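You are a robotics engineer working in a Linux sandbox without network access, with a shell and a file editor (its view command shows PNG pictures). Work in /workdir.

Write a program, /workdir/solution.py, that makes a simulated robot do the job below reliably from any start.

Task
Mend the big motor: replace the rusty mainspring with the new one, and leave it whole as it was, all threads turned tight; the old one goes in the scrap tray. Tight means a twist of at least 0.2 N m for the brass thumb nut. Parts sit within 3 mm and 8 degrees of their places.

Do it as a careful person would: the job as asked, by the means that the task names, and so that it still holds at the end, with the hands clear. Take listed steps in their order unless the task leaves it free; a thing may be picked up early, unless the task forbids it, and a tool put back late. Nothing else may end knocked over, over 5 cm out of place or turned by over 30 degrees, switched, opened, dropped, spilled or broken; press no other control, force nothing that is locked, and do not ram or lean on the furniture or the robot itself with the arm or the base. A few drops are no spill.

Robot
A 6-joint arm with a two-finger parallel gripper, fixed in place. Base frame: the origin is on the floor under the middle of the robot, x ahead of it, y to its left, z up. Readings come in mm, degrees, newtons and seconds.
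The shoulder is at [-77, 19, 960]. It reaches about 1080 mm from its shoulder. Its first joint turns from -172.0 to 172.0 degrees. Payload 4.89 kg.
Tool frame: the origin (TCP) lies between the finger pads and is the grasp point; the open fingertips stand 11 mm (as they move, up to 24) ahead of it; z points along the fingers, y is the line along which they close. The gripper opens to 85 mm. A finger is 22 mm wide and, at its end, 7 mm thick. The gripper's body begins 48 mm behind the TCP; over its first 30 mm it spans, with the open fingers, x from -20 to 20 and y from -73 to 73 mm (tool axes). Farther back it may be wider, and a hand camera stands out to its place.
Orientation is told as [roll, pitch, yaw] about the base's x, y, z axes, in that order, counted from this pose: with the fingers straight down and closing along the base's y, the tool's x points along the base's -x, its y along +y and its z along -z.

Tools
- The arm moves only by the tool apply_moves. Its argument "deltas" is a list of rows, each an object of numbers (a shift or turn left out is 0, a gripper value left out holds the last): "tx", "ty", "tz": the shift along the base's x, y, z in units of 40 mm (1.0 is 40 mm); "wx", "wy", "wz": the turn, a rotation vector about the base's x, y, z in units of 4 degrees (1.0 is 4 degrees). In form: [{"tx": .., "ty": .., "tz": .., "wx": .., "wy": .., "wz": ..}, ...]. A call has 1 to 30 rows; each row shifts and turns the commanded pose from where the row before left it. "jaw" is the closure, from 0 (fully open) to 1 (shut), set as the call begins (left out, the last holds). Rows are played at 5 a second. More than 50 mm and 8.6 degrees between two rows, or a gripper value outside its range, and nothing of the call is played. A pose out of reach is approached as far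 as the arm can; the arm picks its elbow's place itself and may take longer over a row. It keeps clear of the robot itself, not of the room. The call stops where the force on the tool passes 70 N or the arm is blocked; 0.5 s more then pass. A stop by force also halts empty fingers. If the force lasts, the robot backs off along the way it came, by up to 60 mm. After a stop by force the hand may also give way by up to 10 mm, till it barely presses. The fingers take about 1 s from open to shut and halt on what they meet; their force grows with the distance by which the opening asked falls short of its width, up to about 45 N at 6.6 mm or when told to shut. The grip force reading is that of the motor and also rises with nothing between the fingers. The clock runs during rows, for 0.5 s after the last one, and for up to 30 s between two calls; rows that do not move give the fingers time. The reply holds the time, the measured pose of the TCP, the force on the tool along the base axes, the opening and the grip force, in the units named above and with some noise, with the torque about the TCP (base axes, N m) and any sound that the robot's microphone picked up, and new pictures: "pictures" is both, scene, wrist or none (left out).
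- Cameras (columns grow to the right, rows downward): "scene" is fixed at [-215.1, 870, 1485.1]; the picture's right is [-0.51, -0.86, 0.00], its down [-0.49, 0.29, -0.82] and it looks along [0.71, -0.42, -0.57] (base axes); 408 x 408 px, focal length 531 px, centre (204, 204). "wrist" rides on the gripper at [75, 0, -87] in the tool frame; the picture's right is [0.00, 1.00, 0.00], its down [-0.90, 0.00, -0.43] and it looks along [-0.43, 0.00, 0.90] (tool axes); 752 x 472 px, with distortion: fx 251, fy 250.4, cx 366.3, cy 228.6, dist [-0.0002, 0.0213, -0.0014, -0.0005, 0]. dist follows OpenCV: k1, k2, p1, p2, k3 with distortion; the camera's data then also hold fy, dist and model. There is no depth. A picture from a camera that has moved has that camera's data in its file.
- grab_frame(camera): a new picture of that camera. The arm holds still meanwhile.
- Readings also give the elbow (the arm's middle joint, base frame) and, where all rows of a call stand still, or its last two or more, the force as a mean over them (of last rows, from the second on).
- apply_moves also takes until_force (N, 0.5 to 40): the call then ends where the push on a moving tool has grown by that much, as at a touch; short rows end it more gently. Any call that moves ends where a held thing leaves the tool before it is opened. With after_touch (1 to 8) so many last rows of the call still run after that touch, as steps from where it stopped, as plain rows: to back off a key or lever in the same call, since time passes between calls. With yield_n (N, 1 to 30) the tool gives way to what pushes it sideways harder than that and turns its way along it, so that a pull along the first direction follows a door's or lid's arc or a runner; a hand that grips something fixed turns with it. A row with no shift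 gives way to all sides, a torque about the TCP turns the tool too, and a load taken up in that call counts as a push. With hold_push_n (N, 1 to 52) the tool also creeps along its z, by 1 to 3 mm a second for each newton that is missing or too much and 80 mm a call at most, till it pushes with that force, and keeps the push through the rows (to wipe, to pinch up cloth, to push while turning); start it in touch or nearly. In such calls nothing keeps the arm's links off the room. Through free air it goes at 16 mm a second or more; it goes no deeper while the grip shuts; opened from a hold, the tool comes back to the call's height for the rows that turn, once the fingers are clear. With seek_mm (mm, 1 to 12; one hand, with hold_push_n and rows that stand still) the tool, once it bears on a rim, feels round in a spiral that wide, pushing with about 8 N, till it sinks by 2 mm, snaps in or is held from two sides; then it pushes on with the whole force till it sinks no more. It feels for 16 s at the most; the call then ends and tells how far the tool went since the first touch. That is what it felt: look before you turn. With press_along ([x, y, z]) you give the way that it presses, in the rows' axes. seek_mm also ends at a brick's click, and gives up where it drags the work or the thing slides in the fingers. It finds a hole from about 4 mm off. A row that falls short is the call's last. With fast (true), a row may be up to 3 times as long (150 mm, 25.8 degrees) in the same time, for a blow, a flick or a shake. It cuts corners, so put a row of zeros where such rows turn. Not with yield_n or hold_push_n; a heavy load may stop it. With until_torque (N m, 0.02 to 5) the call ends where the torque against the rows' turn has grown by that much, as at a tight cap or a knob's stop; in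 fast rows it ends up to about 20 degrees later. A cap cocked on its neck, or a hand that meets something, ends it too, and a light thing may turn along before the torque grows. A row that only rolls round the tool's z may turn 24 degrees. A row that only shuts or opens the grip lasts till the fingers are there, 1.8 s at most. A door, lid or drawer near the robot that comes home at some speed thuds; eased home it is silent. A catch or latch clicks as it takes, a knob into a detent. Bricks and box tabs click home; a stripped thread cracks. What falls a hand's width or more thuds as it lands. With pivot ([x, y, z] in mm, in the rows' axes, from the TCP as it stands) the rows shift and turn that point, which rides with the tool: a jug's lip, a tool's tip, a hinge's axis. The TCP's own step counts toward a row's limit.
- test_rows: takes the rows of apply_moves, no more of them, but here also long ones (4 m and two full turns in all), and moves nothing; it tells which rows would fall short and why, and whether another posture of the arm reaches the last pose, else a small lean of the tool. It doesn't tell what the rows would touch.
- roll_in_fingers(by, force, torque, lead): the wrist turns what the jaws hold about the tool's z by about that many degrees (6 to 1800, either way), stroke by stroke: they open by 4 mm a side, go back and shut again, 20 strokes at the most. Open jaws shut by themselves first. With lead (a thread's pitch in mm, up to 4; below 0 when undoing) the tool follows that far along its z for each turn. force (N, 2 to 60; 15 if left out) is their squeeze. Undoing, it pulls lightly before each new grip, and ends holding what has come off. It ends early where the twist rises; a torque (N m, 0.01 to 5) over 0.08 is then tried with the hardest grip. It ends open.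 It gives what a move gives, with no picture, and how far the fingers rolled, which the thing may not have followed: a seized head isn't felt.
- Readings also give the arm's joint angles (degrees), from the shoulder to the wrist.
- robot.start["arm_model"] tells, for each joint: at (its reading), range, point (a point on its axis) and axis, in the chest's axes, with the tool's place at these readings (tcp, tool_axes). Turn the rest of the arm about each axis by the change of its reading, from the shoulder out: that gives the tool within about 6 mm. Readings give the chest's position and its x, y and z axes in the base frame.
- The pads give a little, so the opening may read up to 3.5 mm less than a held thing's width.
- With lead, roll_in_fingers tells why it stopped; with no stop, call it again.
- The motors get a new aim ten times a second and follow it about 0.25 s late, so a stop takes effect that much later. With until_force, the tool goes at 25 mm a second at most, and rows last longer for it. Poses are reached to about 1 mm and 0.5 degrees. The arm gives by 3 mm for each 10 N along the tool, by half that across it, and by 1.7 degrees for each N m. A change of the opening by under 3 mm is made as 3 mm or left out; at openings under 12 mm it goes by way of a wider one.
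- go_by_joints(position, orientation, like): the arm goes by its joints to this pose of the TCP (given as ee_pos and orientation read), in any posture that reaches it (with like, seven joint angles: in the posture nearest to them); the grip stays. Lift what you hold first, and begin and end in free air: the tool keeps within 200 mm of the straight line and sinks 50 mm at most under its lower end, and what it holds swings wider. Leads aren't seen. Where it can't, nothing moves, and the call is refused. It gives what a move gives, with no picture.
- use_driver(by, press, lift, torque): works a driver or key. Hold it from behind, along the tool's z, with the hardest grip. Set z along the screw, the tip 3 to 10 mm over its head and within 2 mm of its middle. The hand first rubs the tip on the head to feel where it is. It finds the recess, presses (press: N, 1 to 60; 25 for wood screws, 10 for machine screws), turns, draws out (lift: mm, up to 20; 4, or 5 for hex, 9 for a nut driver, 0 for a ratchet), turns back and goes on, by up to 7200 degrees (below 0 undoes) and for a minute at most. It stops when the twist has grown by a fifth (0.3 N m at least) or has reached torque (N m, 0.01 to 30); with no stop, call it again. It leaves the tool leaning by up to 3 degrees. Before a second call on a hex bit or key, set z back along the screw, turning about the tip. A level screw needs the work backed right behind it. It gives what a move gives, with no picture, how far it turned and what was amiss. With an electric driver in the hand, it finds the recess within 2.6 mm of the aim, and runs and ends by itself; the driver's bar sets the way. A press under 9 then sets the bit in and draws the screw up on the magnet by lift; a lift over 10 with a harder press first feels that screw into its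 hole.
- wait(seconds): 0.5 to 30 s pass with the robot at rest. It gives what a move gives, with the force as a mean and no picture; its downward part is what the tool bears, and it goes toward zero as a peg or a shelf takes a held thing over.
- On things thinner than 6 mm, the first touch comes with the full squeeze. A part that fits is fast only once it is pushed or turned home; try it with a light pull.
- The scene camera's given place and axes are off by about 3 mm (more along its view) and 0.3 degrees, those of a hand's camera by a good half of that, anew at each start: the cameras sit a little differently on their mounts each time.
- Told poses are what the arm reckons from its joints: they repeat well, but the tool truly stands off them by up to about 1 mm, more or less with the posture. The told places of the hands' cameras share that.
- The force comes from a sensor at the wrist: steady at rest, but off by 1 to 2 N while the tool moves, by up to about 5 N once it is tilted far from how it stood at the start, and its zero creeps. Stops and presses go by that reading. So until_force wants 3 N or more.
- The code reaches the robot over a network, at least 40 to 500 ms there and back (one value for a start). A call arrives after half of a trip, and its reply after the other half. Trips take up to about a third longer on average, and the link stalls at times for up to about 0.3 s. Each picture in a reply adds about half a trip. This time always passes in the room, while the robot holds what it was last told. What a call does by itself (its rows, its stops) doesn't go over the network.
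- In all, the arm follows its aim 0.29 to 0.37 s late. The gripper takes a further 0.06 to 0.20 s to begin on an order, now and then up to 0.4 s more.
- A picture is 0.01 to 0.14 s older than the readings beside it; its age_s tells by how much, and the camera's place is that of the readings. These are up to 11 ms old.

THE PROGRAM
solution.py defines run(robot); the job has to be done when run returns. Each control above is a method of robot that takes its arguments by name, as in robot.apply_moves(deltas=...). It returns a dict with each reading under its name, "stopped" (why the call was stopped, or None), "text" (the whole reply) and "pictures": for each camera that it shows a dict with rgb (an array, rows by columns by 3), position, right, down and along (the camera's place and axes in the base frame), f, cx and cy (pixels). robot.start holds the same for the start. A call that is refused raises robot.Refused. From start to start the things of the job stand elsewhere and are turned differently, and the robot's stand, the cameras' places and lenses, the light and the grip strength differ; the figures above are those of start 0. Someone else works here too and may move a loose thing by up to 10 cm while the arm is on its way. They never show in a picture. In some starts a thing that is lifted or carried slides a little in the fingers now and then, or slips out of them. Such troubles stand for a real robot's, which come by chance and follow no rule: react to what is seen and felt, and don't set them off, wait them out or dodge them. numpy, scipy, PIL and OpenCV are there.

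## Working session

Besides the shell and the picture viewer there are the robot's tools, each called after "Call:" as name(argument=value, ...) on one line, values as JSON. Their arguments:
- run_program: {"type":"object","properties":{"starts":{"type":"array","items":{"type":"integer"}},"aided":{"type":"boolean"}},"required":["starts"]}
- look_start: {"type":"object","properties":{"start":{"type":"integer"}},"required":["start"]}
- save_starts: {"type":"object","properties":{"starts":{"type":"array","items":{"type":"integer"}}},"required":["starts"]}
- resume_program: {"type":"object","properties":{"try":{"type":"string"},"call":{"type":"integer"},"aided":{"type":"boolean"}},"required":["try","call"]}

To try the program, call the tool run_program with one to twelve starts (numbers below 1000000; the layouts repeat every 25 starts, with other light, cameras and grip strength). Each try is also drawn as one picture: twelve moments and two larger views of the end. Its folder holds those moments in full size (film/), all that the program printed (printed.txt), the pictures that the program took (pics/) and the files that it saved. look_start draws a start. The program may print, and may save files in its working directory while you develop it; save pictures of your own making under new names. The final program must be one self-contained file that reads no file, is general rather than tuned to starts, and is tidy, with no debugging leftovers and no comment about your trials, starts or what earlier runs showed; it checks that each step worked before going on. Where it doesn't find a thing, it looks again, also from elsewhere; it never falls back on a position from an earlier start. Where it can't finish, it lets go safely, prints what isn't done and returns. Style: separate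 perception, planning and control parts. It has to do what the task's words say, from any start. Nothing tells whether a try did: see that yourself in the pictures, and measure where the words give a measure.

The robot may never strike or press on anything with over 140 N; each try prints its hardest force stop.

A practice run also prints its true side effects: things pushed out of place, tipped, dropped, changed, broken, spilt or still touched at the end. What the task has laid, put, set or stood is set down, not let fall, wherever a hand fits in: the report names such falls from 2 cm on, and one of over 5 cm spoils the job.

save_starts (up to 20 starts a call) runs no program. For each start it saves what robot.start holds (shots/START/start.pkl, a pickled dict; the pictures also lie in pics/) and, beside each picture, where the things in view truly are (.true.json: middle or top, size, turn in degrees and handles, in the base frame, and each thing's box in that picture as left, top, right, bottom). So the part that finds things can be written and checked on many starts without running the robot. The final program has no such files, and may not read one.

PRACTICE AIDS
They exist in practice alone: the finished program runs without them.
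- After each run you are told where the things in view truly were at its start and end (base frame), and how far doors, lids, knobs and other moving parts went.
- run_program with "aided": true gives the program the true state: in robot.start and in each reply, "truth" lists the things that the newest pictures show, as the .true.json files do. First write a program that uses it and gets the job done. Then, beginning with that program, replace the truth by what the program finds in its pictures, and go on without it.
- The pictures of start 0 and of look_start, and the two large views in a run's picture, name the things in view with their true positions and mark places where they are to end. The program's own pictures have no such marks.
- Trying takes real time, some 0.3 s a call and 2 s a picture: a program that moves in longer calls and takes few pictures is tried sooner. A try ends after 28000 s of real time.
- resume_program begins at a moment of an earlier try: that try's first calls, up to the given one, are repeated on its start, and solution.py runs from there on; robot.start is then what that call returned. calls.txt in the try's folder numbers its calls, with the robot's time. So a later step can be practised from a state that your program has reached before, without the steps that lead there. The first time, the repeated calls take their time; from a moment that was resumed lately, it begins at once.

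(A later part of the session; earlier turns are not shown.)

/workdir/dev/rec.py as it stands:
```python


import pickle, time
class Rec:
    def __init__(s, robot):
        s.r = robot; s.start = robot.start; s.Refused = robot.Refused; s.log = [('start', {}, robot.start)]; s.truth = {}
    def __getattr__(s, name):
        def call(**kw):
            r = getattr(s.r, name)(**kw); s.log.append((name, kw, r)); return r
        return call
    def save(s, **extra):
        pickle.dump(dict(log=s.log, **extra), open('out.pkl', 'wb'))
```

Call:
run_program(starts=[44,1,5,13,15,20], aided=true)

```text
start 44: the program ran to its end; ended at 1697 s after 481 calls; force stops 0; side effects: none; picture: runs/024_start44/film.png
truly, at the start (base frame, mm): new mainspring middle [610.0, 413.0, 769.0], turned -110.0 degrees; brass train wheel middle [550.0, 575.0, 795.0], turned -45.0 degrees; green top plate middle [541.0, 584.0, 812.0], turned -45.0 degrees; brass thumb nut middle [496.0, 628.0, 824.0], turned -45.0 degrees; brass thumb nut middle [586.0, 539.0, 824.0], turned -45.0 degrees; black winding knob middle [524.0, 601.0, 832.0], turned -45.0 degrees; rusty mainspring middle [524.0, 601.0, 785.0], turned -45.0 degrees; scrap tray top [749.0, 368.0, 764.0], turned -45.0 degrees; big clockwork motor middle [541.0, 584.0, 798.0], turned -45.0 degrees
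truly, at the end (base frame, mm): new mainspring middle [610.0, 413.0, 769.0], turned -110.0 degrees; ratchet wheel middle [524.0, 600.0, 804.0], turned -42.0 degrees; brass train wheel middle [549.0, 574.0, 795.0], turned -45.0 degrees; green top plate middle [673.0, 295.0, 766.0], turned 135.0 degrees; brass thumb nut middle [456.0, 725.0, 766.0], turned -104.0 degrees; brass thumb nut middle [646.0, 478.0, 766.0], turned 54.0 degrees; black winding knob middle [606.0, 677.0, 769.0], turned -44.0 degrees; rusty mainspring middle [524.0, 601.0, 785.0], turned -42.0 degrees; scrap tray top [749.0, 368.0, 764.0], turned -45.0 degrees; big clockwork motor middle [541.0, 583.0, 798.0], turned -45.0 degrees; tachometer spindle middle [720.0, 724.0, 770.0], turned to -0.0 degrees (shut 0.0, open 360.0); hand tachometer middle [763.0, 657.0, 772.0], turned 123.0 degrees; broken mainspring middle [784.0, 533.0, 764.0], turned -45.0 degrees; scrap tray middle [749.0, 368.0, 772.0], turned -45.0 degrees; cork work board middle [569.0, 874.0, 764.0], turned -44.0 degrees; black lead plug middle [788.0, 803.0, 767.0], turned -45.0 degrees
truly, parts that move: tachometer spindle turns from 0 (shut) to 360 (open) degrees: -0 at the start, -0 to -0 on the way, -0 at the end; tachometer pointer turns from 0 (shut) to 270 (open) degrees: 0 at the start, 0 to 0 on the way, 0 at the end; zero button slides from 0 (shut) to 3 (open) mm: -0 at the start, -0 to -0 on the way, -0 at the end; smooth black clockwork motor winding square turns from 0 (shut) to -360 (open) degrees: 0 at the start, 0 to 0 on the way, 0 at the end; kitchen scale tare button slides from 0 (shut) to 2 (open) mm: -0 at the start, -0 to -0 on the way, -0 at the end; smooth black clockwork motor drive shaft turns from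 0 (shut) to 360 (open) degrees: 0 at the start, 0 to 0 on the way, 0 at the end; electric motor reversing lever turns from 0 (shut) to 28 (open) degrees: 0 at the start, 0 to 0 on the way, 0 at the end; smooth black motor brake lever turns from 0 (shut) to -22 (open) degrees: 0 at the start, 0 to 0 on the way, 0 at the end
the fingers did not close on the top plate; trying again
the fingers met something on the way to the top plate; trying again
the fingers met something on the way to the top plate; trying again
the top plate could not be set down; trying again
Stopped: there is no free room on the bench for the top plate. Not done: find.

start 1: the program ran to its end; ended at 1014 s after 261 calls; force stops 0; side effects: none; picture: runs/024_start1/film.png
truly, at the start (base frame, mm): new mainspring middle [662.0, 601.0, 769.0], turned -107.0 degrees; brass train wheel middle [550.0, 716.0, 795.0], turned -45.0 degrees; green top plate middle [541.0, 725.0, 812.0], turned -45.0 degrees; brass thumb nut middle [496.0, 770.0, 824.0], turned -45.0 degrees; brass thumb nut middle [586.0, 680.0, 824.0], turned -45.0 degrees; black winding knob middle [524.0, 742.0, 832.0], turned -45.0 degrees; rusty mainspring middle [524.0, 742.0, 785.0], turned -45.0 degrees; scrap tray top [750.0, 509.0, 764.0], turned -45.0 degrees
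truly, at the end (base frame, mm): new mainspring middle [662.0, 601.0, 769.0], turned -107.0 degrees; ratchet wheel middle [524.0, 742.0, 804.0], turned -45.0 degrees; brass train wheel middle [550.0, 716.0, 795.0], turned -45.0 degrees; green top plate middle [696.0, 419.0, 766.0], turned -45.0 degrees; brass thumb nut middle [364.0, 832.0, 766.0], turned -84.0 degrees; brass thumb nut middle [584.0, 583.0, 766.0], turned 74.0 degrees; black winding knob middle [400.0, 782.0, 769.0], turned -45.0 degrees; rusty mainspring middle [524.0, 742.0, 785.0], turned -45.0 degrees; scrap tray top [750.0, 509.0, 764.0], turned -45.0 degrees; big clockwork motor middle [541.0, 725.0, 798.0], turned -45.0 degrees; zero button middle [775.0, 782.0, 783.0], slid to -0.0 (shut 0.0, open 3.0); tachometer spindle middle [721.0, 865.0, 770.0], turned to -0.0 degrees (shut 0.0, open 360.0); hand tachometer middle [764.0, 798.0, 772.0], turned 123.0 degrees; broken mainspring middle [785.0, 674.0, 764.0], turned -45.0 degrees; scrap tray middle [750.0, 509.0, 772.0], turned -45.0 degrees; cork work board middle [569.0, 1015.0, 764.0], turned -44.0 degrees
truly, parts that move: zero button slides from 0 (shut) to 3 (open) mm: -0 at the start, -0 to -0 on the way, -0 at the end; tachometer spindle turns from 0 (shut) to 360 (open) degrees: -0 at the start, -0 to -0 on the way, -0 at the end; tachometer pointer turns from 0 (shut) to 270 (open) degrees: 0 at the start, 0 to 0 on the way, 0 at the end; kitchen scale tare button slides from 0 (shut) to 2 (open) mm: -0 at the start, -0 to -0 on the way, -0 at the end; smooth black clockwork motor winding square turns from 0 (shut) to -360 (open) degrees: 0 at the start, 0 to 0 on the way, 0 at the end; smooth black clockwork motor drive shaft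 turns from 0 (shut) to 360 (open) degrees: 0 at the start, 0 to 0 on the way, 0 at the end; outer terminal nut turns from 0 (shut) to 360 (open) degrees: -0 at the start, -0 to -0 on the way, -0 at the end; electric motor reversing lever turns from 0 (shut) to 28 (open) degrees: 0 at the start, 0 to 0 on the way, 0 at the end
the top plate could not be set down; trying again
Stopped: there is no free room on the bench for the top plate. Not done: find; toss; find; toss; find; toss; find.

start 5: the program ran to its end; ended at 1688 s after 495 calls; force stops 0; side effects: none; picture: runs/024_start5/film.png
truly, at the start (base frame, mm): new mainspring middle [513.0, 488.0, 769.0], turned -87.0 degrees; ratchet wheel middle [453.0, 671.0, 804.0], turned -45.0 degrees; brass train wheel middle [479.0, 645.0, 795.0], turned -45.0 degrees; green top plate middle [470.0, 654.0, 812.0], turned -45.0 degrees; brass thumb nut middle [425.0, 699.0, 824.0], turned -45.0 degrees; brass thumb nut middle [515.0, 609.0, 824.0], turned -45.0 degrees; black winding knob middle [453.0, 671.0, 832.0], turned -45.0 degrees; rusty mainspring middle [453.0, 671.0, 785.0], turned -45.0 degrees; scrap tray top [679.0, 438.0, 764.0], turned -45.0 degrees; big clockwork motor middle [470.0, 654.0, 798.0], turned -45.0 degrees
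truly, at the end (base frame, mm): new mainspring middle [513.0, 488.0, 769.0], turned -87.0 degrees; ratchet wheel middle [453.0, 671.0, 804.0], turned -46.0 degrees; brass train wheel middle [479.0, 645.0, 795.0], turned -45.0 degrees; green top plate middle [278.0, 691.0, 766.0], turned -45.0 degrees; brass thumb nut middle [329.0, 714.0, 766.0], turned -90.0 degrees; brass thumb nut middle [576.0, 548.0, 766.0], turned 73.0 degrees; black winding knob middle [537.0, 749.0, 769.0], turned -45.0 degrees; rusty mainspring middle [453.0, 671.0, 785.0], turned -44.0 degrees; scrap tray top [679.0, 438.0, 764.0], turned -45.0 degrees; big clockwork motor middle [470.0, 654.0, 798.0], turned -45.0 degrees; tachometer spindle middle [650.0, 794.0, 770.0], turned to -0.0 degrees (shut 0.0, open 360.0); hand tachometer middle [693.0, 728.0, 772.0], turned 123.0 degrees; broken mainspring middle [714.0, 603.0, 764.0], turned -45.0 degrees; scrap tray middle [679.0, 438.0, 772.0], turned -45.0 degrees; cork work board middle [499.0, 944.0, 764.0], turned -44.0 degrees; black lead plug middle [718.0, 874.0, 767.0], turned -45.0 degrees
truly, parts that move: zero button slides from 0 (shut) to 3 (open) mm: -0 at the start, -0 to -0 on the way, -0 at the end; tachometer spindle turns from 0 (shut) to 360 (open) degrees: -0 at the start, -0 to -0 on the way, -0 at the end; tachometer pointer turns from 0 (shut) to 270 (open) degrees: 0 at the start, 0 to 0 on the way, 0 at the end; smooth black clockwork motor winding square turns from 0 (shut) to -360 (open) degrees: 0 at the start, 0 to 0 on the way, 0 at the end; kitchen scale tare button slides from 0 (shut) to 2 (open) mm: -0 at the start, -0 to -0 on the way, -0 at the end; smooth black motor brake lever turns from 0 (shut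) to -22 (open) degrees: 0 at the start, 0 to 0 on the way, 0 at the end; smooth black motor reversing lever turns from 0 (shut) to -20 (open) degrees: 0 at the start, 0 to 0 on the way, 0 at the end; smooth black clockwork motor drive shaft turns from 0 (shut) to 360 (open) degrees: 0 at the start, 0 to 0 on the way, 0 at the end
the fingers did not close on the top plate; trying again
the top plate slipped out of the fingers; trying again
the fingers met something on the way to the top plate; trying again
there is no room to turn the top plate over; trying again
the top plate could not be set down; trying again
Stopped: there is no free room on the bench for the top plate. Not done: find.

start 13: the program ran to its end; ended at 1541 s after 442 calls; force stops 0; side effects: none; picture: runs/024_start13/film.png
truly, at the start (base frame, mm): new mainspring middle [705.0, 558.0, 769.0], turned -50.0 degrees; green top plate middle [541.0, 654.0, 812.0], turned -45.0 degrees; brass thumb nut middle [496.0, 699.0, 824.0], turned -45.0 degrees; brass thumb nut middle [586.0, 609.0, 824.0], turned -45.0 degrees; black winding knob middle [524.0, 671.0, 832.0], turned -45.0 degrees; rusty mainspring middle [524.0, 671.0, 785.0], turned -45.0 degrees; scrap tray top [643.0, 451.0, 764.0], turned 65.0 degrees
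truly, at the end (base frame, mm): new mainspring middle [705.0, 558.0, 769.0], turned -50.0 degrees; ratchet wheel middle [526.0, 671.0, 804.0], turned -59.0 degrees; brass train wheel middle [551.0, 646.0, 795.0], turned -42.0 degrees; green top plate middle [289.0, 854.0, 766.0], turned 134.0 degrees; brass thumb nut middle [453.0, 774.0, 766.0], turned 83.0 degrees; brass thumb nut middle [562.0, 506.0, 766.0], turned 75.0 degrees; black winding knob middle [410.0, 721.0, 769.0], turned -45.0 degrees; rusty mainspring middle [525.0, 671.0, 785.0], turned -63.0 degrees; scrap tray top [643.0, 451.0, 764.0], turned 65.0 degrees; big clockwork motor middle [542.0, 654.0, 798.0], turned -45.0 degrees; scrap tray middle [643.0, 451.0, 772.0], turned 65.0 degrees; tachometer spindle middle [720.0, 794.0, 770.0], turned to -0.0 degrees (shut 0.0, open 360.0); hand tachometer middle [763.0, 728.0, 772.0], turned 123.0 degrees; broken mainspring middle [784.0, 604.0, 764.0], turned -45.0 degrees; cork work board middle [569.0, 944.0, 764.0], turned -44.0 degrees; black lead plug middle [788.0, 874.0, 767.0], turned -45.0 degrees
truly, parts that move: kitchen scale tare button slides from 0 (shut) to 2 (open) mm: -0 at the start, -0 to -0 on the way, -0 at the end; tachometer pointer turns from 0 (shut) to 270 (open) degrees: 0 at the start, 0 to 0 on the way, 0 at the end; tachometer spindle turns from 0 (shut) to 360 (open) degrees: -0 at the start, -0 to -0 on the way, -0 at the end; zero button slides from 0 (shut) to 3 (open) mm: -0 at the start, -0 to -0 on the way, -0 at the end; smooth black clockwork motor winding square turns from 0 (shut) to -360 (open) degrees: 0 at the start, 0 to 0 on the way, 0 at the end; smooth black clockwork motor drive shaft turns from 0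 (shut) to 360 (open) degrees: 0 at the start, 0 to 0 on the way, 0 at the end; electric motor reversing lever turns from 0 (shut) to 28 (open) degrees: 0 at the start, 0 to 0 on the way, 0 at the end; smooth black motor brake lever turns from 0 (shut) to -22 (open) degrees: 0 at the start, 0 to 0 on the way, 0 at the end
the fingers did not close on the top plate; trying again
The motor is mended.

start 15: the program ran to its end; ended at 1161 s after 324 calls; force stops 0; side effects: none; picture: runs/024_start15/film.png
truly, at the start (base frame, mm): new mainspring middle [580.0, 525.0, 769.0], turned 56.0 degrees; brass train wheel middle [620.0, 645.0, 795.0], turned -45.0 degrees; green top plate middle [612.0, 654.0, 812.0], turned -45.0 degrees; brass thumb nut middle [567.0, 699.0, 824.0], turned -45.0 degrees; brass thumb nut middle [657.0, 609.0, 824.0], turned -45.0 degrees; black winding knob middle [595.0, 671.0, 832.0], turned -45.0 degrees; rusty mainspring middle [595.0, 671.0, 785.0], turned -45.0 degrees; scrap tray top [820.0, 438.0, 764.0], turned -45.0 degrees; big clockwork motor middle [612.0, 654.0, 798.0], turned -45.0 degrees
truly, at the end (base frame, mm): new mainspring middle [580.0, 525.0, 769.0], turned 56.0 degrees; ratchet wheel middle [595.0, 671.0, 804.0], turned -46.0 degrees; brass train wheel middle [621.0, 645.0, 795.0], turned -45.0 degrees; green top plate middle [699.0, 633.0, 773.0], turned -36.0 degrees; brass thumb nut middle [457.0, 706.0, 766.0], turned -8.0 degrees; brass thumb nut middle [683.0, 528.0, 766.0], turned 53.0 degrees; black winding knob middle [502.0, 758.0, 769.0], turned -48.0 degrees; rusty mainspring middle [595.0, 671.0, 785.0], turned -45.0 degrees; scrap tray top [820.0, 438.0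, 764.0], turned -45.0 degrees; big clockwork motor middle [612.0, 654.0, 798.0], turned -45.0 degrees; zero button middle [845.0, 711.0, 783.0], slid to -0.0 (shut 0.0, open 3.0); tachometer spindle middle [791.0, 794.0, 770.0], turned to -0.0 degrees (shut 0.0, open 360.0); hand tachometer middle [834.0, 728.0, 772.0], turned 123.0 degrees; broken mainspring middle [855.0, 603.0, 764.0], turned -45.0 degrees; scrap tray middle [820.0, 438.0, 772.0], turned -45.0 degrees; cork work board middle [640.0, 944.0, 764.0], turned -44.0 degrees
truly, parts that move: zero button slides from 0 (shut) to 3 (open) mm: -0 at the start, -0 to -0 on the way, -0 at the end; tachometer pointer turns from 0 (shut) to 270 (open) degrees: 0 at the start, 0 to 0 on the way, 0 at the end; tachometer spindle turns from 0 (shut) to 360 (open) degrees: -0 at the start, -0 to -0 on the way, -0 at the end; kitchen scale tare button slides from 0 (shut) to 2 (open) mm: -0 at the start, -0 to -0 on the way, -0 at the end; smooth black clockwork motor winding square turns from 0 (shut) to -360 (open) degrees: 0 at the start, 0 to 0 on the way, 0 at the end; electric motor reversing lever turns from 0 (shut) to 28 (open) degrees: 0 at the start, 0 to 0 on the way, 0 at the end; smooth black clockwork motor drive shaft turns from 0 (shut) to 360 (open) degrees: 0 at the start, 0 to 0 on the way, 0 at the end; smooth black motor brake lever turns from 0 (shut) to -22 (open) degrees: 0 at the start, 0 to 0 on the way, 0 at the end
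the top plate is out of reach; trying again
the top plate is out of reach; trying again
the top plate is out of reach; trying again
the top plate is out of reach; trying again
the top plate is out of reach; trying again
the top plate is out of reach; trying again
the top plate is out of reach; trying again
Stopped: the top plate is out of reach. Not done: find; toss; find; toss; find; toss; find.

start 20: the program ran to its end; ended at 919 s after 216 calls; force stops 0; side effects: none; picture: runs/024_start20/film.png
truly, at the start (base frame, mm): new mainspring middle [726.0, 517.0, 769.0], turned 179.0 degrees; brass train wheel middle [585.0, 610.0, 795.0], turned -45.0 degrees; green top plate middle [576.0, 619.0, 812.0], turned -45.0 degrees; brass thumb nut middle [531.0, 664.0, 824.0], turned -45.0 degrees; brass thumb nut middle [621.0, 574.0, 824.0], turned -45.0 degrees; black winding knob middle [559.0, 636.0, 832.0], turned -45.0 degrees; rusty mainspring middle [559.0, 636.0, 785.0], turned -45.0 degrees; scrap tray top [785.0, 403.0, 764.0], turned -45.0 degrees
truly, at the end (base frame, mm): new mainspring middle [726.0, 517.0, 769.0], turned 179.0 degrees; ratchet wheel middle [560.0, 636.0, 804.0], turned -45.0 degrees; brass train wheel middle [585.0, 610.0, 795.0], turned -45.0 degrees; green top plate middle [300.0, 754.0, 766.0], turned 135.0 degrees; brass thumb nut middle [437.0, 678.0, 766.0], turned 70.0 degrees; brass thumb nut middle [646.0, 492.0, 766.0], turned 52.0 degrees; black winding knob middle [470.0, 725.0, 769.0], turned -45.0 degrees; rusty mainspring middle [560.0, 636.0, 785.0], turned -45.0 degrees; scrap tray top [785.0, 403.0, 764.0], turned -45.0 degrees; big clockwork motor middle [576.0, 619.0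, 798.0], turned -45.0 degrees; tachometer spindle middle [756.0, 759.0, 770.0], turned to -0.0 degrees (shut 0.0, open 360.0); hand tachometer middle [799.0, 692.0, 772.0], turned 123.0 degrees; broken mainspring middle [820.0, 568.0, 764.0], turned -45.0 degrees; scrap tray middle [785.0, 403.0, 772.0], turned -45.0 degrees; cork work board middle [605.0, 909.0, 764.0], turned -44.0 degrees; black lead plug middle [824.0, 838.0, 767.0], turned -45.0 degrees
truly, parts that move: zero button slides from 0 (shut) to 3 (open) mm: -0 at the start, -0 to -0 on the way, -0 at the end; tachometer spindle turns from 0 (shut) to 360 (open) degrees: -0 at the start, -0 to -0 on the way, -0 at the end; tachometer pointer turns from 0 (shut) to 270 (open) degrees: 0 at the start, 0 to 0 on the way, 0 at the end; kitchen scale tare button slides from 0 (shut) to 2 (open) mm: -0 at the start, -0 to -0 on the way, -0 at the end; smooth black clockwork motor winding square turns from 0 (shut) to -360 (open) degrees: 0 at the start, 0 to 0 on the way, 0 at the end; smooth black clockwork motor drive shaft turns from 0 (shut) to 360 (open) degrees: 0 at the start, 0 to 0 on the way, 0 at the end; electric motor reversing lever turns from 0 (shut) to 28 (open) degrees: 0 at the start, 0 to 0 on the way, 0 at the end; inner terminal nut turns from 0 (shut) to 360 (open) degrees: -0 at the start, -0 to -0 on the way, -0 at the end
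the top plate is no longer where it was; trying again
the top plate could not be set down; trying again
Stopped: there is no free room on the bench for the top plate. Not done: find; toss; find; toss; find; toss; find; toss; find.
```

```bash
cd /workdir; ls runs | tail -8; ls runs/024_*; wc -l src/*.py; cat build.sh; cat dev/plate.py
```

```text
023_start50
023_start51
024_start1
024_start13
024_start15
024_start20
024_start44
024_start5
runs/024_start1:
calls.txt
film
film.png
out.pkl
pics
printed.txt
solution.py
trace.txt

runs/024_start13:
calls.txt
film
film.png
out.pkl
pics
printed.txt
solution.py
trace.txt

runs/024_start15:
calls.txt
film
film.png
out.pkl
pics
printed.txt
solution.py
trace.txt

runs/024_start20:
calls.txt
film
film.png
out.pkl
pics
printed.txt
solution.py
trace.txt

runs/024_start44:
calls.txt
film
film.png
out.pkl
pics
printed.txt
solution.py
trace.txt

runs/024_start5:
calls.txt
film
film.png
out.pkl
pics
printed.txt
solution.py
trace.txt
  189 src/a_parts.py
  512 src/b_see.py
  321 src/c_plan.py
  169 src/d_arm.py
  555 src/e_job.py
 1746 total
#!/bin/bash
cd /workdir; cat src/[a-e]_*.py > solution.py
if [ -n "$1" ]; then cat dev/rec.py >> solution.py; for f in "$@"; do cat dev/$f.py >> solution.py; done; fi
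python3 -m py_compile solution.py

# practice only: let the top plate fall several times, to exercise its recovery
def _plate_steps(self):
    rng = np.random.default_rng(int(self.arm.robot.start['pictures']['wrist']['rgb'].sum()) % 100000)
    def toss(part):
        arm = self.arm
        self.track_motor(); self.pick_up(PLATE)
        u, v = rng.uniform(50, 130) * rng.choice([-1, -1, 1]), rng.uniform(10, 55) * rng.choice([-1, 1])
        pose = arm.hold.pose_for(Place(self.motor.point(u, v, CARRY_HEIGHT), self.motor.yaw))
        if not reachable(pose): pose = arm.hold.pose_for(Place(self.motor.point(u, v, CARRY_HEIGHT), self.motor.yaw + 180))
        self.go_to(within_reach(pose))
        dropped = Dropped(PLATE, arm.held_place)
        arm.release(PLATE.width + FINGER_PLAY)
        _say('CHAOS drop u %.0f v %.0f' % (u, v))
        self.recover(dropped)
    return _steps(self)[:5] + [('toss', toss, PLATE), ('find', self.take_off, PLATE)] * 5
_steps = Job.steps
Job.steps = _plate_steps
```

```bash
cd /workdir; cat src/e_job.py
```

```text
# ======================================================================================================
# The job
# ======================================================================================================

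BENCH_GUESS = 760.0      # a usual bench height, only to aim the first look
TOUCH, SNAP_PUSH = 4.0, 34.0
THREAD_PITCH = 1.0
TIGHT_AIM, TIGHT_ENOUGH = 0.34, 0.26
ROLLING_RANGE = 260.0    # how far from where it fell a part is looked for
ATTEMPTS, SEARCHES = 8, 3


@dataclass(frozen=True, eq=False)
class Record:
    """A view to compare later ones with: its pose, and where the parts were at the time."""
    pose: Pose
    view: View
    places: dict


class Job:
    def __init__(self, robot):
        self.arm = Arm(robot)
        self.motor = self.bench = self.tray = None
        self.base_error = None      # how the base's outline is seen to lie against the motor's true place
        self.places = {}            # where the parts that are off the motor were last known to be
        self.fallen = set()         # parts that were dropped and have not been seen standing since
        self.records = []           # the latest view of the motor, then wide views of the bench
        self.failed_grasps = 0

    @property
    def level(self):
        return self.motor.foot[2]

    def seat(self, part, rise=0.0):
        return Place(self.motor.point(part.along, 0, part.seat + rise), self.motor.yaw)

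    def whereabouts(self):
        return {part: self.places.get(part, self.seat(part)) for part in (*STACK, OLD_SPRING, NEW_SPRING)}

    def go_to(self, pose, opening=None):
        """Go to a pose by a way that clears the motor, with whatever is held."""
        hold, height = self.arm.hold, self.level + TRAVEL_HEIGHT
        if hold:
            height = hold.pose_for(Place(self.motor.point(up=CARRY_HEIGHT + abs(hold.lean) / 2))).position[2]
        self.arm.travel(pose, height, opening)

    def look_from(self, pose):
        self.go_to(pose, None if self.arm.hold else 85)
        return self.arm.look()

    # ---- Getting to know the place -------------------------------------------------------------------

    def first_views(self):
        """The scene camera's picture, then views from the hand all around the robot."""
        arm, start = self.arm, outward(self.arm.position)
        yield arm.look_from_scene()
        for yaw in sorted(np.arange(-135, 136, 45.0), key=lambda yaw: abs(yaw - start)):
            arm.swing_to(Pose(at_height(FIRST_AXIS + 700 * heading(yaw), BENCH_GUESS + 360), yaw))
            yield arm.look()

    def find_motor(self):
        arm = self.arm
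        grid = Grid(at_height(FIRST_AXIS, BENCH_GUESS + PLATE_TOP), 420, 2.5)
        for wide_view in self.first_views():
            for patch in patches(wide_view, "green", grid, PLATE_SIZE):
                guess = Place(at_height(patch.foot, BENCH_GUESS), patch.yaw)
                if 450 < flat(guess.foot - FIRST_AXIS) < 930 and not behind_robot(guess.foot, wide_view.origin):
                    arm.swing_to(overlook(guess.foot, 280))
                    arm.move(overlook(guess.foot, 170), opening=85)
                    view = arm.look()
                    motor = sight_motor(view, guess)
                    if motor:
                        return view, motor
                    arm.move(overlook(guess.foot, 280))
        raise Missing("the motor was not found")

    def calibrate(self, first_view, motor):
        """Fix the camera's mount and the motor's place by views from all sides and one touch."""
        arm, views = self.arm, [first_view]
        front = arm_plane(motor.foot)[0]
        for along, yaw in ((0, front - 90), (-50, front), (50, front), (0, front + 90), (0, front + 150)):
            arm.move(within_reach(Pose(motor.point(along, 0, TRAVEL_HEIGHT - 5) + 12 * heading(yaw), yaw)))
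            views.append(arm.look())
        arm.mount, self.motor = fit_mount(views, motor)
        rise = self.feel_top(PLATE, margin=12.0)
        if rise is None or abs(rise) > 8:
            raise Trouble("the top plate was not felt where it was seen")
        arm.mount[:3] += rise * UP @ first_view.told_axes
        self.motor = Place(self.motor.point(up=rise), self.motor.yaw)
        base = self.look_at_base()
        self.base_error = (base.foot - self.motor.foot, base.yaw - self.motor.yaw)
        self.bench = Bench(self.motor.foot)

    def look_at_base(self):
        yaw = working_yaw(self.motor)
        for height in (140, 175, 240):
            pose = within_reach(Pose(self.motor.point(up=height) + 40 * heading(yaw), yaw))
            view = self.look_from(pose)
            base = sight_base(view, self.motor)
            if base:
                if not self.fallen:
                    self.records[:1] = [Record(pose, view, self.whereabouts())]
                return base
        raise Trouble("the motor's base was not seen")

    def track_motor(self):
        """The motor stands loose on the bench, so its place is taken anew before each part."""
        for _ in range(3):
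            base, before = self.look_at_base(), self.motor
            self.motor = Place(base.foot - self.base_error[0], base.yaw - self.base_error[1])
            if flat(self.motor.foot - before.foot) < 8:
                return

    def lookouts(self):
        """Points from above which the whole bench within reach is seen."""
        return [self.motor.point(along) + out * heading(outward(self.motor.foot))
                for out in (0, -120, 140) for along in (0, 220, -220)]

    def survey(self, pose):
        view = self.look_from(pose)
        self.bench.update(view)
        self.tray = sight_tray(view, self.motor.foot, 0.2) or self.tray
        return view

    def room(self, without=None):
        """The free room on the bench, as if the given part were not there."""
        things = [(self.motor, np.add(MOTOR_SIZE, 12))] + ([(self.tray, TRAY_SIZE)] if self.tray else [])
        things += [(place, footprint(part)) for part, place in self.places.items() if part is not without]
        return self.bench.clearance(things)

    def look_at(self, part, guess):
        """Look at a part from above; gives its place, or None if it does not stand there."""
        pose = Pose(at_height(guess.foot, self.level + TRAVEL_HEIGHT), working_yaw(self.motor))
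        view = self.look_from(pose if reachable(pose) else within_reach(replace(pose, yaw=outward(guess.foot))))
        place = sight_part(view, part, guess, 14.0)
        return plate_way_round(view, place) if place and part is PLATE else place

    def upright_guesses(self, part, points):
        """Where the part may stand, as seen from above these points."""
        taken = [place.foot for other, place in self.places.items() if other is not part]
        for point in (at_height(point, self.level) for point in points):
            found = likely_places(self.survey(overlook(point, 170)), part, Grid(point, 280, 0.8))
            for guess in [guess for guess in found if all(flat(guess.foot - foot) > 12 for foot in taken)][:3]:
                taken.append(guess.foot)
                yield guess

    def guesses(self, part):
        """Where a part may stand: where it was left, near there, where it has fallen, or anywhere."""
        last = self.places.get(part)
        if last and (part is PLATE or part not in self.fallen):
            yield last
            yield from self.upright_guesses(part, [last.foot])
        if last:
            yield from self.round_up_plate() if part is PLATE else self.round_up(part)
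        yield from self.upright_guesses(part, ([last.foot] if last else []) + self.lookouts())

    def find(self, part):
        for guess in self.guesses(part):
            place = self.look_at(part, guess)
            if place:
                self.places[part] = place
                self.fallen.discard(part)
                return place
        raise Missing(f"the {part.name} was not found")

    def find_tray(self):
        points = ([self.tray.foot] if self.tray else []) + self.lookouts()
        for point in points:
            tray = sight_tray(self.look_from(overlook(point, 200)), at_height(point, self.level))
            tray = tray and sight_tray(self.look_from(overlook(tray.foot, 150)), tray.foot, 0.15)
            if tray:
                self.tray = tray
                return tray
        raise Missing("the scrap tray was not found")

    def feel_top(self, part, margin=5.0):
        """Touch a part on the motor, beside its post; gives how high it is over its seat, if it is there."""
        arm, opening = self.arm, 9.0
        top = self.seat(part).point(33.0 if part is PLATE else 0.0, 0, part.height + fingertips(opening))
        above = Pose(at_height(top, self.level + TRAVEL_HEIGHT), working_yaw(self.motor))
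        self.go_to(above, opening)
        arm.grip(opening)
        touched = arm.feel(top + margin * UP - arm.position, TOUCH, 4.0) or arm.feel(-2 * margin * UP, TOUCH, 1.0)
        rise = arm.position[2] - top[2]
        arm.move(above)
        return rise if touched else None

    # ---- Taking and leaving parts --------------------------------------------------------------------

    def reach_down(self, part, pose):
        """Bring the open fingers straight down to a pose at a part."""
        arm = self.arm
        if arm.feel(pose.position - arm.position, 2 * TOUCH, 5.0):
            raise Trouble(f"the fingers met something on the way to the {part.name}")
        arm.settle(pose, 0.45)

    def close_on(self, hold, widest=0.0):
        arm, part = self.arm, hold.part
        arm.grip(0)
        if not hold.width - 3 < arm.opening < max(hold.width, widest) + 3:
            arm.grip(max(part.width, arm.opening) + FINGER_PLAY)
            raise Trouble(f"the fingers did not close on the {part.name}")
        arm.hold = hold

    def measure_hold(self):
        """See where the held part sits; gives how far that is from where it was thought to be, if it shows."""
        arm = self.arm
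        view, thought = arm.look(), arm.held_place
        seen = sight_part(view, arm.hold.part, thought, 5.0, between_fingers=True)
        if seen is None:
            return 0.0
        arm.hold = arm.hold.seen_at(seen, arm.position, arm.axes)
        return flat(seen.foot - thought.foot)

    def pick_up(self, part):
        """Take a part from the bench, watching it on the way down in case someone moves it."""
        arm = self.arm
        place = self.find(part)
        self.bench.mark(place, np.add(footprint(part), 18), bare=True)
        grasp = choose_grasp(part, place, self.motor, self.room(without=part))
        if part is not PLATE:
            place = Place(place.foot, self.motor.yaw + grasp.yaw - working_yaw(self.motor))
        self.go_to(grasp.at(self.level + TRAVEL_HEIGHT), part.width + FINGER_PLAY)
        for height in (part.height - part.tips + 8, 0.0):
            self.reach_down(part, grasp.shifted(height * UP))
            seen = sight_part(arm.look(), part, place, 6.0, between_fingers=True)
            if seen is None or flat(seen.foot - place.foot) > 4:
                raise Trouble(f"the {part.name} is no longer where it was")
            grasp, place = grasp_pose(part, seen, grasp.yaw + seen.yaw - place.yaw, grasp.lean), seen
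        self.close_on(planned_hold(part, place, grasp))
        askew = self.measure_hold() > 2.2
        del self.places[part]
        arm.move(arm.pose.shifted(12 * UP), 6.0)
        if askew:
            raise Trouble(f"the {part.name} sits askew in the fingers")

    def lower_onto(self, place):
        """Carry the held part over a place and lower it; gives how high over it the part came to rest."""
        arm = self.arm
        self.go_to(arm.hold.pose_for(place).shifted(45 * UP))
        touched = arm.feel(-37 * UP, TOUCH, 4.0) or arm.feel(-18 * UP, TOUCH, 1.0)
        return arm.held_place.foot[2] - place.foot[2] if touched else -np.inf

    def let_go(self, play=FINGER_PLAY):
        arm = self.arm
        arm.release(arm.opening + play)
        arm.move(arm.pose.shifted(25 * UP), 8.0)

    def park(self):
        """Stand the held part on a free spot of the bench."""
        arm, part = self.arm, self.arm.hold.part
        for leeway in (6.0, 6.0, 12.0, 20.0):
            spot = choose_spot(arm.hold, self.motor, self.room(), self.bench.edge_distance)
            if -6 < self.lower_onto(spot) < leeway:
                self.places[part] = Place(at_height(arm.held_place.foot, self.level), spot.yaw)
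                return self.let_go()
            self.bench.mark(spot, 15.0, bare=False)
        raise Trouble(f"the {part.name} could not be set down")

    # ---- Troubles ------------------------------------------------------------------------------------

    def persist(self, step, part):
        searches_left = SEARCHES
        for attempts_left in reversed(range(ATTEMPTS)):
            try:
                return step(part)
            except Trouble as trouble:
                searches_left -= isinstance(trouble, Missing)
                if not (attempts_left and searches_left):
                    raise
                print(f"{trouble}; trying again")
                self.recover(trouble)

    def recover(self, trouble=None):
        """After a trouble: put down what is still held, note what has fallen, and come away."""
        arm = self.arm
        try:
            if arm.hold:
                self.park()
        except Dropped as dropped:
            print(dropped)
            trouble = dropped
        if isinstance(trouble, Dropped) and flat(trouble.place.foot - self.seat(trouble.part).foot) > 6:
            self.mark_fallen(trouble.part, trouble.place)
        if self.motor and arm.position[2] < self.level + TRAVEL_HEIGHT:
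            arm.move(within_reach(arm.pose.at(self.level + TRAVEL_HEIGHT)), 15.0)

    def mark_fallen(self, part, place):
        self.places[part] = Place(at_height(place.foot, self.level), place.yaw)
        self.fallen.add(part)

    def sight_lines(self, part):
        """Lines of sight to things that have turned up since the views on record, as points along them."""
        now, last = self.whereabouts(), self.places[part].foot
        for record in self.records:
            moved = [other for other in now if flat(now[other].foot - record.places[other].foot) > 3]
            known = [(other, record.places[other]) for other in (part, *moved)]
            known += [(other, now[other]) for other in moved if other is not part]
            view = self.look_from(record.pose)
            points = new_things(record.view, view, Grid(self.motor.point(up=12), 360, 1.2), known)
            points = [point for point in points if flat(point - last) < ROLLING_RANGE]
            for point in sorted(points, key=lambda point: flat(point - last))[:3]:
                yield np.array([view.behind(point, self.level + height) for height in np.arange(4, 85, 1.5)])

    def find_stray(self, part):
        """How a part lies that is not where it was left, from close views of each new thing."""
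        for line in self.sight_lines(part):
            above = at_height(line[len(line) // 4], self.level + TRAVEL_HEIGHT)
            yaws = outward(above) + np.linspace(120, -120, 6) + wrap(13 * self.failed_grasps, 40)
            poses = [within_reach(Pose(above - back * heading(yaw), yaw)) for yaw, back in zip(yaws, (0, 70) * 3)]
            lie = LieFinder([self.look_from(pose) for pose in poses], part, self.level).find_near(line)
            if lie:
                return lie
        return None

    def round_up(self, part):
        """Find a stray part and have it stand upright on the bench; yields its place if that works out."""
        for _ in range(4):
            lie = self.find_stray(part)
            if lie is None:
                return
            self.mark_fallen(part, Place(lie.middle))
            if lie.tilt < 15 and abs(lie.middle[2] - part.height / 2 - self.level) < 2.5:
                yield self.places[part]
                return
            self.set_right(part, lie, stray_grasps(part, lie, self.motor, self.room(without=part)))

    def round_up_plate(self):
        """Lay the top plate flat on a free spot, and turn it over if need be; yields its place after each."""
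        for guess in self.upright_guesses(PLATE, [self.places[PLATE].foot]):
            hand = Place(guess.foot, outward(guess.foot))
            points = [hand.point(*offset) for offset in ((0, 130), (-40, 40), (40, -40), (0, -130))]
            lie = sight_fallen_plate([self.look_from(overlook(point, 170)) for point in points], guess)
            if lie:
                self.set_right(PLATE, lie, fallen_plate_grasps(lie, self.motor, self.room(without=PLATE)))
                yield self.places[PLATE]
                upturned = self.look_at(UPTURNED_PLATE, self.places[PLATE])
                if upturned:
                    self.turn_over(upturned)
                    yield upturned
                return

    def set_right(self, part, lie, ways):
        """Take a part as it lies, and set it down on a free spot as nearly upright as the hand can."""
        arm = self.arm
        grasp, width, hold = ways[self.failed_grasps * (1 + len(ways) // 25) % len(ways)]
        self.failed_grasps += 1
        self.go_to(grasp.at(self.level + TRAVEL_HEIGHT), width + 14)
        self.reach_down(part, grasp)
        self.close_on(hold, width)
        self.failed_grasps = 0
        del self.places[part]
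        if arm.feel((CARRY_HEIGHT + self.level - min(arm.held_place.foot[2], lie.middle[2])) * UP, 12.0, 3.0):
            arm.release(width + 14)
            self.mark_fallen(part, Place(lie.middle))
            raise Trouble(f"the {part.name} is caught")
        self.park()

    def turn_over(self, place):
        """Stand the upturned top plate on one end and lower the other, so that it pivots in the fingers."""
        arm = self.arm
        grasp, raised = turning_over(place, self.motor)
        self.go_to(grasp.at(self.level + TRAVEL_HEIGHT), PLATE.width + FINGER_PLAY)
        self.reach_down(PLATE, grasp)
        self.close_on(planned_hold(PLATE, place, grasp))
        arm.move(within_reach(grasp.at(raised.position[2])), 15.0)
        arm.move(within_reach(replace(raised, lean=0.0)), 25.0)
        arm.move(raised, 25.0)
        if not arm.feel(-50 * UP, 2 * TOUCH):
            raise Trouble("the top plate's end did not meet the bench")
        arm.swing_down(HANGING_LENGTH, HANGING_ANGLE, lean=0.0)
        arm.feel(-20 * UP, 2 * TOUCH, 1.0)
        self.let_go()

    # ---- Stripping the motor -------------------------------------------------------------------------

    def unscrew(self, nut, grasp):
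        arm = self.arm
        for _ in range(8):
            if "come off" in arm.roll(-1080, lead=-THREAD_PITCH, force=30, torque=0.6):
                return
            arm.move(grasp.at(min(arm.position[2], grasp.position[2] + nut.drive)))
        raise Trouble(f"the {nut.name} does not come off")

    def lift_off(self, part):
        """Take a part off the motor, straight up along its post; tells whether it was on there."""
        arm = self.arm
        self.track_motor()
        rise = self.feel_top(part)
        if rise is None or rise < -2.5:
            felt_at = self.motor
            self.track_motor()
            if flat(self.motor.foot - felt_at.foot) > 3:
                raise Trouble("the motor has been moved")
            self.mark_fallen(part, self.seat(part))
            return False
        place = self.seat(part, max(rise - 0.5, 0.0))
        grasp = grasp_pose(part, place, working_yaw(self.motor))
        self.go_to(grasp.at(self.level + TRAVEL_HEIGHT), part.width + FINGER_PLAY)
        self.reach_down(part, grasp)
        if part in NUTS:
            self.unscrew(part, grasp)
            arm.hold = planned_hold(part, place, grasp)
        else:
            self.close_on(planned_hold(part, place, grasp))
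        if arm.feel((self.level + CARRY_HEIGHT - arm.held_place.foot[2]) * UP, 30.0 if part is KNOB else 12.0, 3.0):
            arm.release(part.width + FINGER_PLAY)
            raise Trouble(f"the {part.name} sticks")
        return True

    def take_off(self, part):
        if part not in self.places and self.lift_off(part):
            self.park()
        self.find(part)

    def scrap(self, part):
        arm = self.arm
        self.find_tray()
        if part in self.places or not self.lift_off(part):
            self.pick_up(part)
        arm.hold, spot = choose_scrap_spot(arm.hold, self.tray)
        if not -2.5 < self.lower_onto(spot) < 10:
            raise Trouble("the scrap tray's floor was not felt")
        self.places[part] = Place(at_height(arm.held_place.foot, self.level + TRAY_FLOOR), spot.yaw)
        self.let_go(play=9.0)
        if flat(self.find(part).foot - self.find_tray().foot) > 32:
            raise Trouble(f"the {part.name} is not in the scrap tray")

    # ---- Building it up again ------------------------------------------------------------------------

    def thread_onto_post(self, part):
        """Lower the held part onto its post until it comes to rest.

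        Where it lands on the post's tip the hand feels about; where it binds the hand gives way.
        """
        arm, seat, zero = self.arm, self.seat(part), self.arm.force
        stops = [self.level + entry + 3 for entry in part.entries]
        shifts = search_pattern(part)
        leeway = min((part.entries[-1] - part.seat - part.drive) / 2, 6.0)
        for _ in range(len(shifts)):
            along, across, twist = shifts.pop(0)
            for start, end in zip(stops, stops[1:] + [seat.foot[2] - 6]):
                arm.settle(arm.hold.pose_for(Place(at_height(seat.point(along, across), start), seat.yaw + twist)))
                if arm.feel((end - arm.held_place.foot[2]) * UP, TOUCH + 1, 2.0):
                    break
            rise = arm.held_place.foot[2] - seat.foot[2]
            if rise < part.drive - 4.5:
                break
            if rise < part.drive + leeway:
                return
            stops = [seat.foot[2] + rise + 2.5]
            arm.move(arm.pose.shifted(2.5 * UP))
            push = arm.force - zero
            if flat(push) > 2:
                seat = Place(at_height(arm.held_place.foot + 0.2 * push, seat.foot[2]), seat.yaw + twist)
                shifts.insert(0, (0.0, 0.0, 0.0))
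        raise Trouble(f"the {part.name} does not go onto its post")

    def screw_down(self, nut):
        arm = self.arm
        arm.hold = None
        grasp = grasp_pose(nut, self.seat(nut), working_yaw(self.motor))
        for _ in range(6):
            met_seat = "twist" in arm.roll(1080, lead=THREAD_PITCH, force=30, torque=0.3)
            arm.move(grasp if met_seat else grasp.at(max(arm.position[2], grasp.position[2])))
            if met_seat and self.tighten(nut, grasp):
                return
        raise Trouble(f"the {nut.name} does not get tight")

    def tighten(self, nut, grasp):
        """Turn the nut on in small steps with the hardest grip; tells whether the wrist felt it tight."""
        arm = self.arm
        arm.settle(grasp)
        zero = np.mean([arm.twist() for _ in range(3)])
        arm.grip(0)
        twists = [0.0]
        while len(twists) < 30 and np.sum(np.array(twists) > TIGHT_AIM) < 2:
            twists.append(arm.twist(-2.0) - zero)
        arm.twist(0.6)
        arm.grip(nut.width + FINGER_PLAY)
        return np.sort(twists)[-2] > TIGHT_ENOUGH

    def press_home(self):
        arm = self.arm
        arm.play([row()] * 2)
        zero = arm.force[2]
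        arm.feel(-16 * UP, SNAP_PUSH, 1.0)
        arm.unload(zero)

    def put_on(self, part):
        arm = self.arm
        if part not in self.places:
            self.take_off(part)
        self.track_motor()
        self.pick_up(part)
        if arm.hold.lean or not reachable(arm.hold.pose_for(self.seat(part))):
            self.park()
            self.pick_up(part)
        self.go_to(arm.hold.pose_for(self.seat(part, CARRY_HEIGHT - part.seat)))
        if self.measure_hold() > 1.0:
            raise Trouble(f"the {part.name} has slid in the fingers")
        self.thread_onto_post(part)
        if part in NUTS:
            self.screw_down(part)
        else:
            if part is KNOB:
                self.press_home()
            self.let_go()
        rise = self.feel_top(part)
        if rise is None or abs(rise) > 1.5:
            raise Trouble(f"the {part.name} is not down in its place")

    # ---- The whole of it -----------------------------------------------------------------------------

    def prepare(self, spare):
        self.calibrate(*self.find_motor())
        poses = [overlook(point, 260) for point in self.lookouts()[2::-1]]
        views = [self.survey(pose) for pose in poses]
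        self.find(spare)
        self.records[1:] = [Record(pose, view, self.whereabouts()) for pose, view in zip(poses, views)][::-1]

    def steps(self):
        return ([("find the motor and the new mainspring", self.prepare, NEW_SPRING)]
                + [(f"take off the {part.name}", self.take_off, part) for part in STACK]
                + [("put the rusty mainspring in the scrap tray", self.scrap, OLD_SPRING)]
                + [(f"put on the {part.name}", self.put_on, part) for part in (NEW_SPRING, *STACK[::-1])])

    def withdraw(self):
        """Leave the hand empty and clear; a part that finds no free spot is lowered to whatever is under it."""
        try:
            self.recover()
        except Trouble:
            if self.arm.hold:
                self.arm.feel((self.level - 5 - self.arm.held_place.foot[2]) * UP, TOUCH)
                self.let_go()
        if self.motor:
            self.go_to(overlook(self.motor.foot, 260), opening=85)


def run(robot):
    job = Job(robot)
    steps = job.steps()
    try:
        while steps:
            job.persist(*steps[0][1:])
            steps.pop(0)
        print("The motor is mended.")
    except (Trouble, robot.Refused) as trouble:
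        print(f"Stopped: {trouble}. Not done: " + "; ".join(name for name, _, _ in steps) + ".")
    try:
        job.withdraw()
    except (Trouble, robot.Refused) as trouble:
        print(f"The hand could not be drawn clear: {trouble}.")
```

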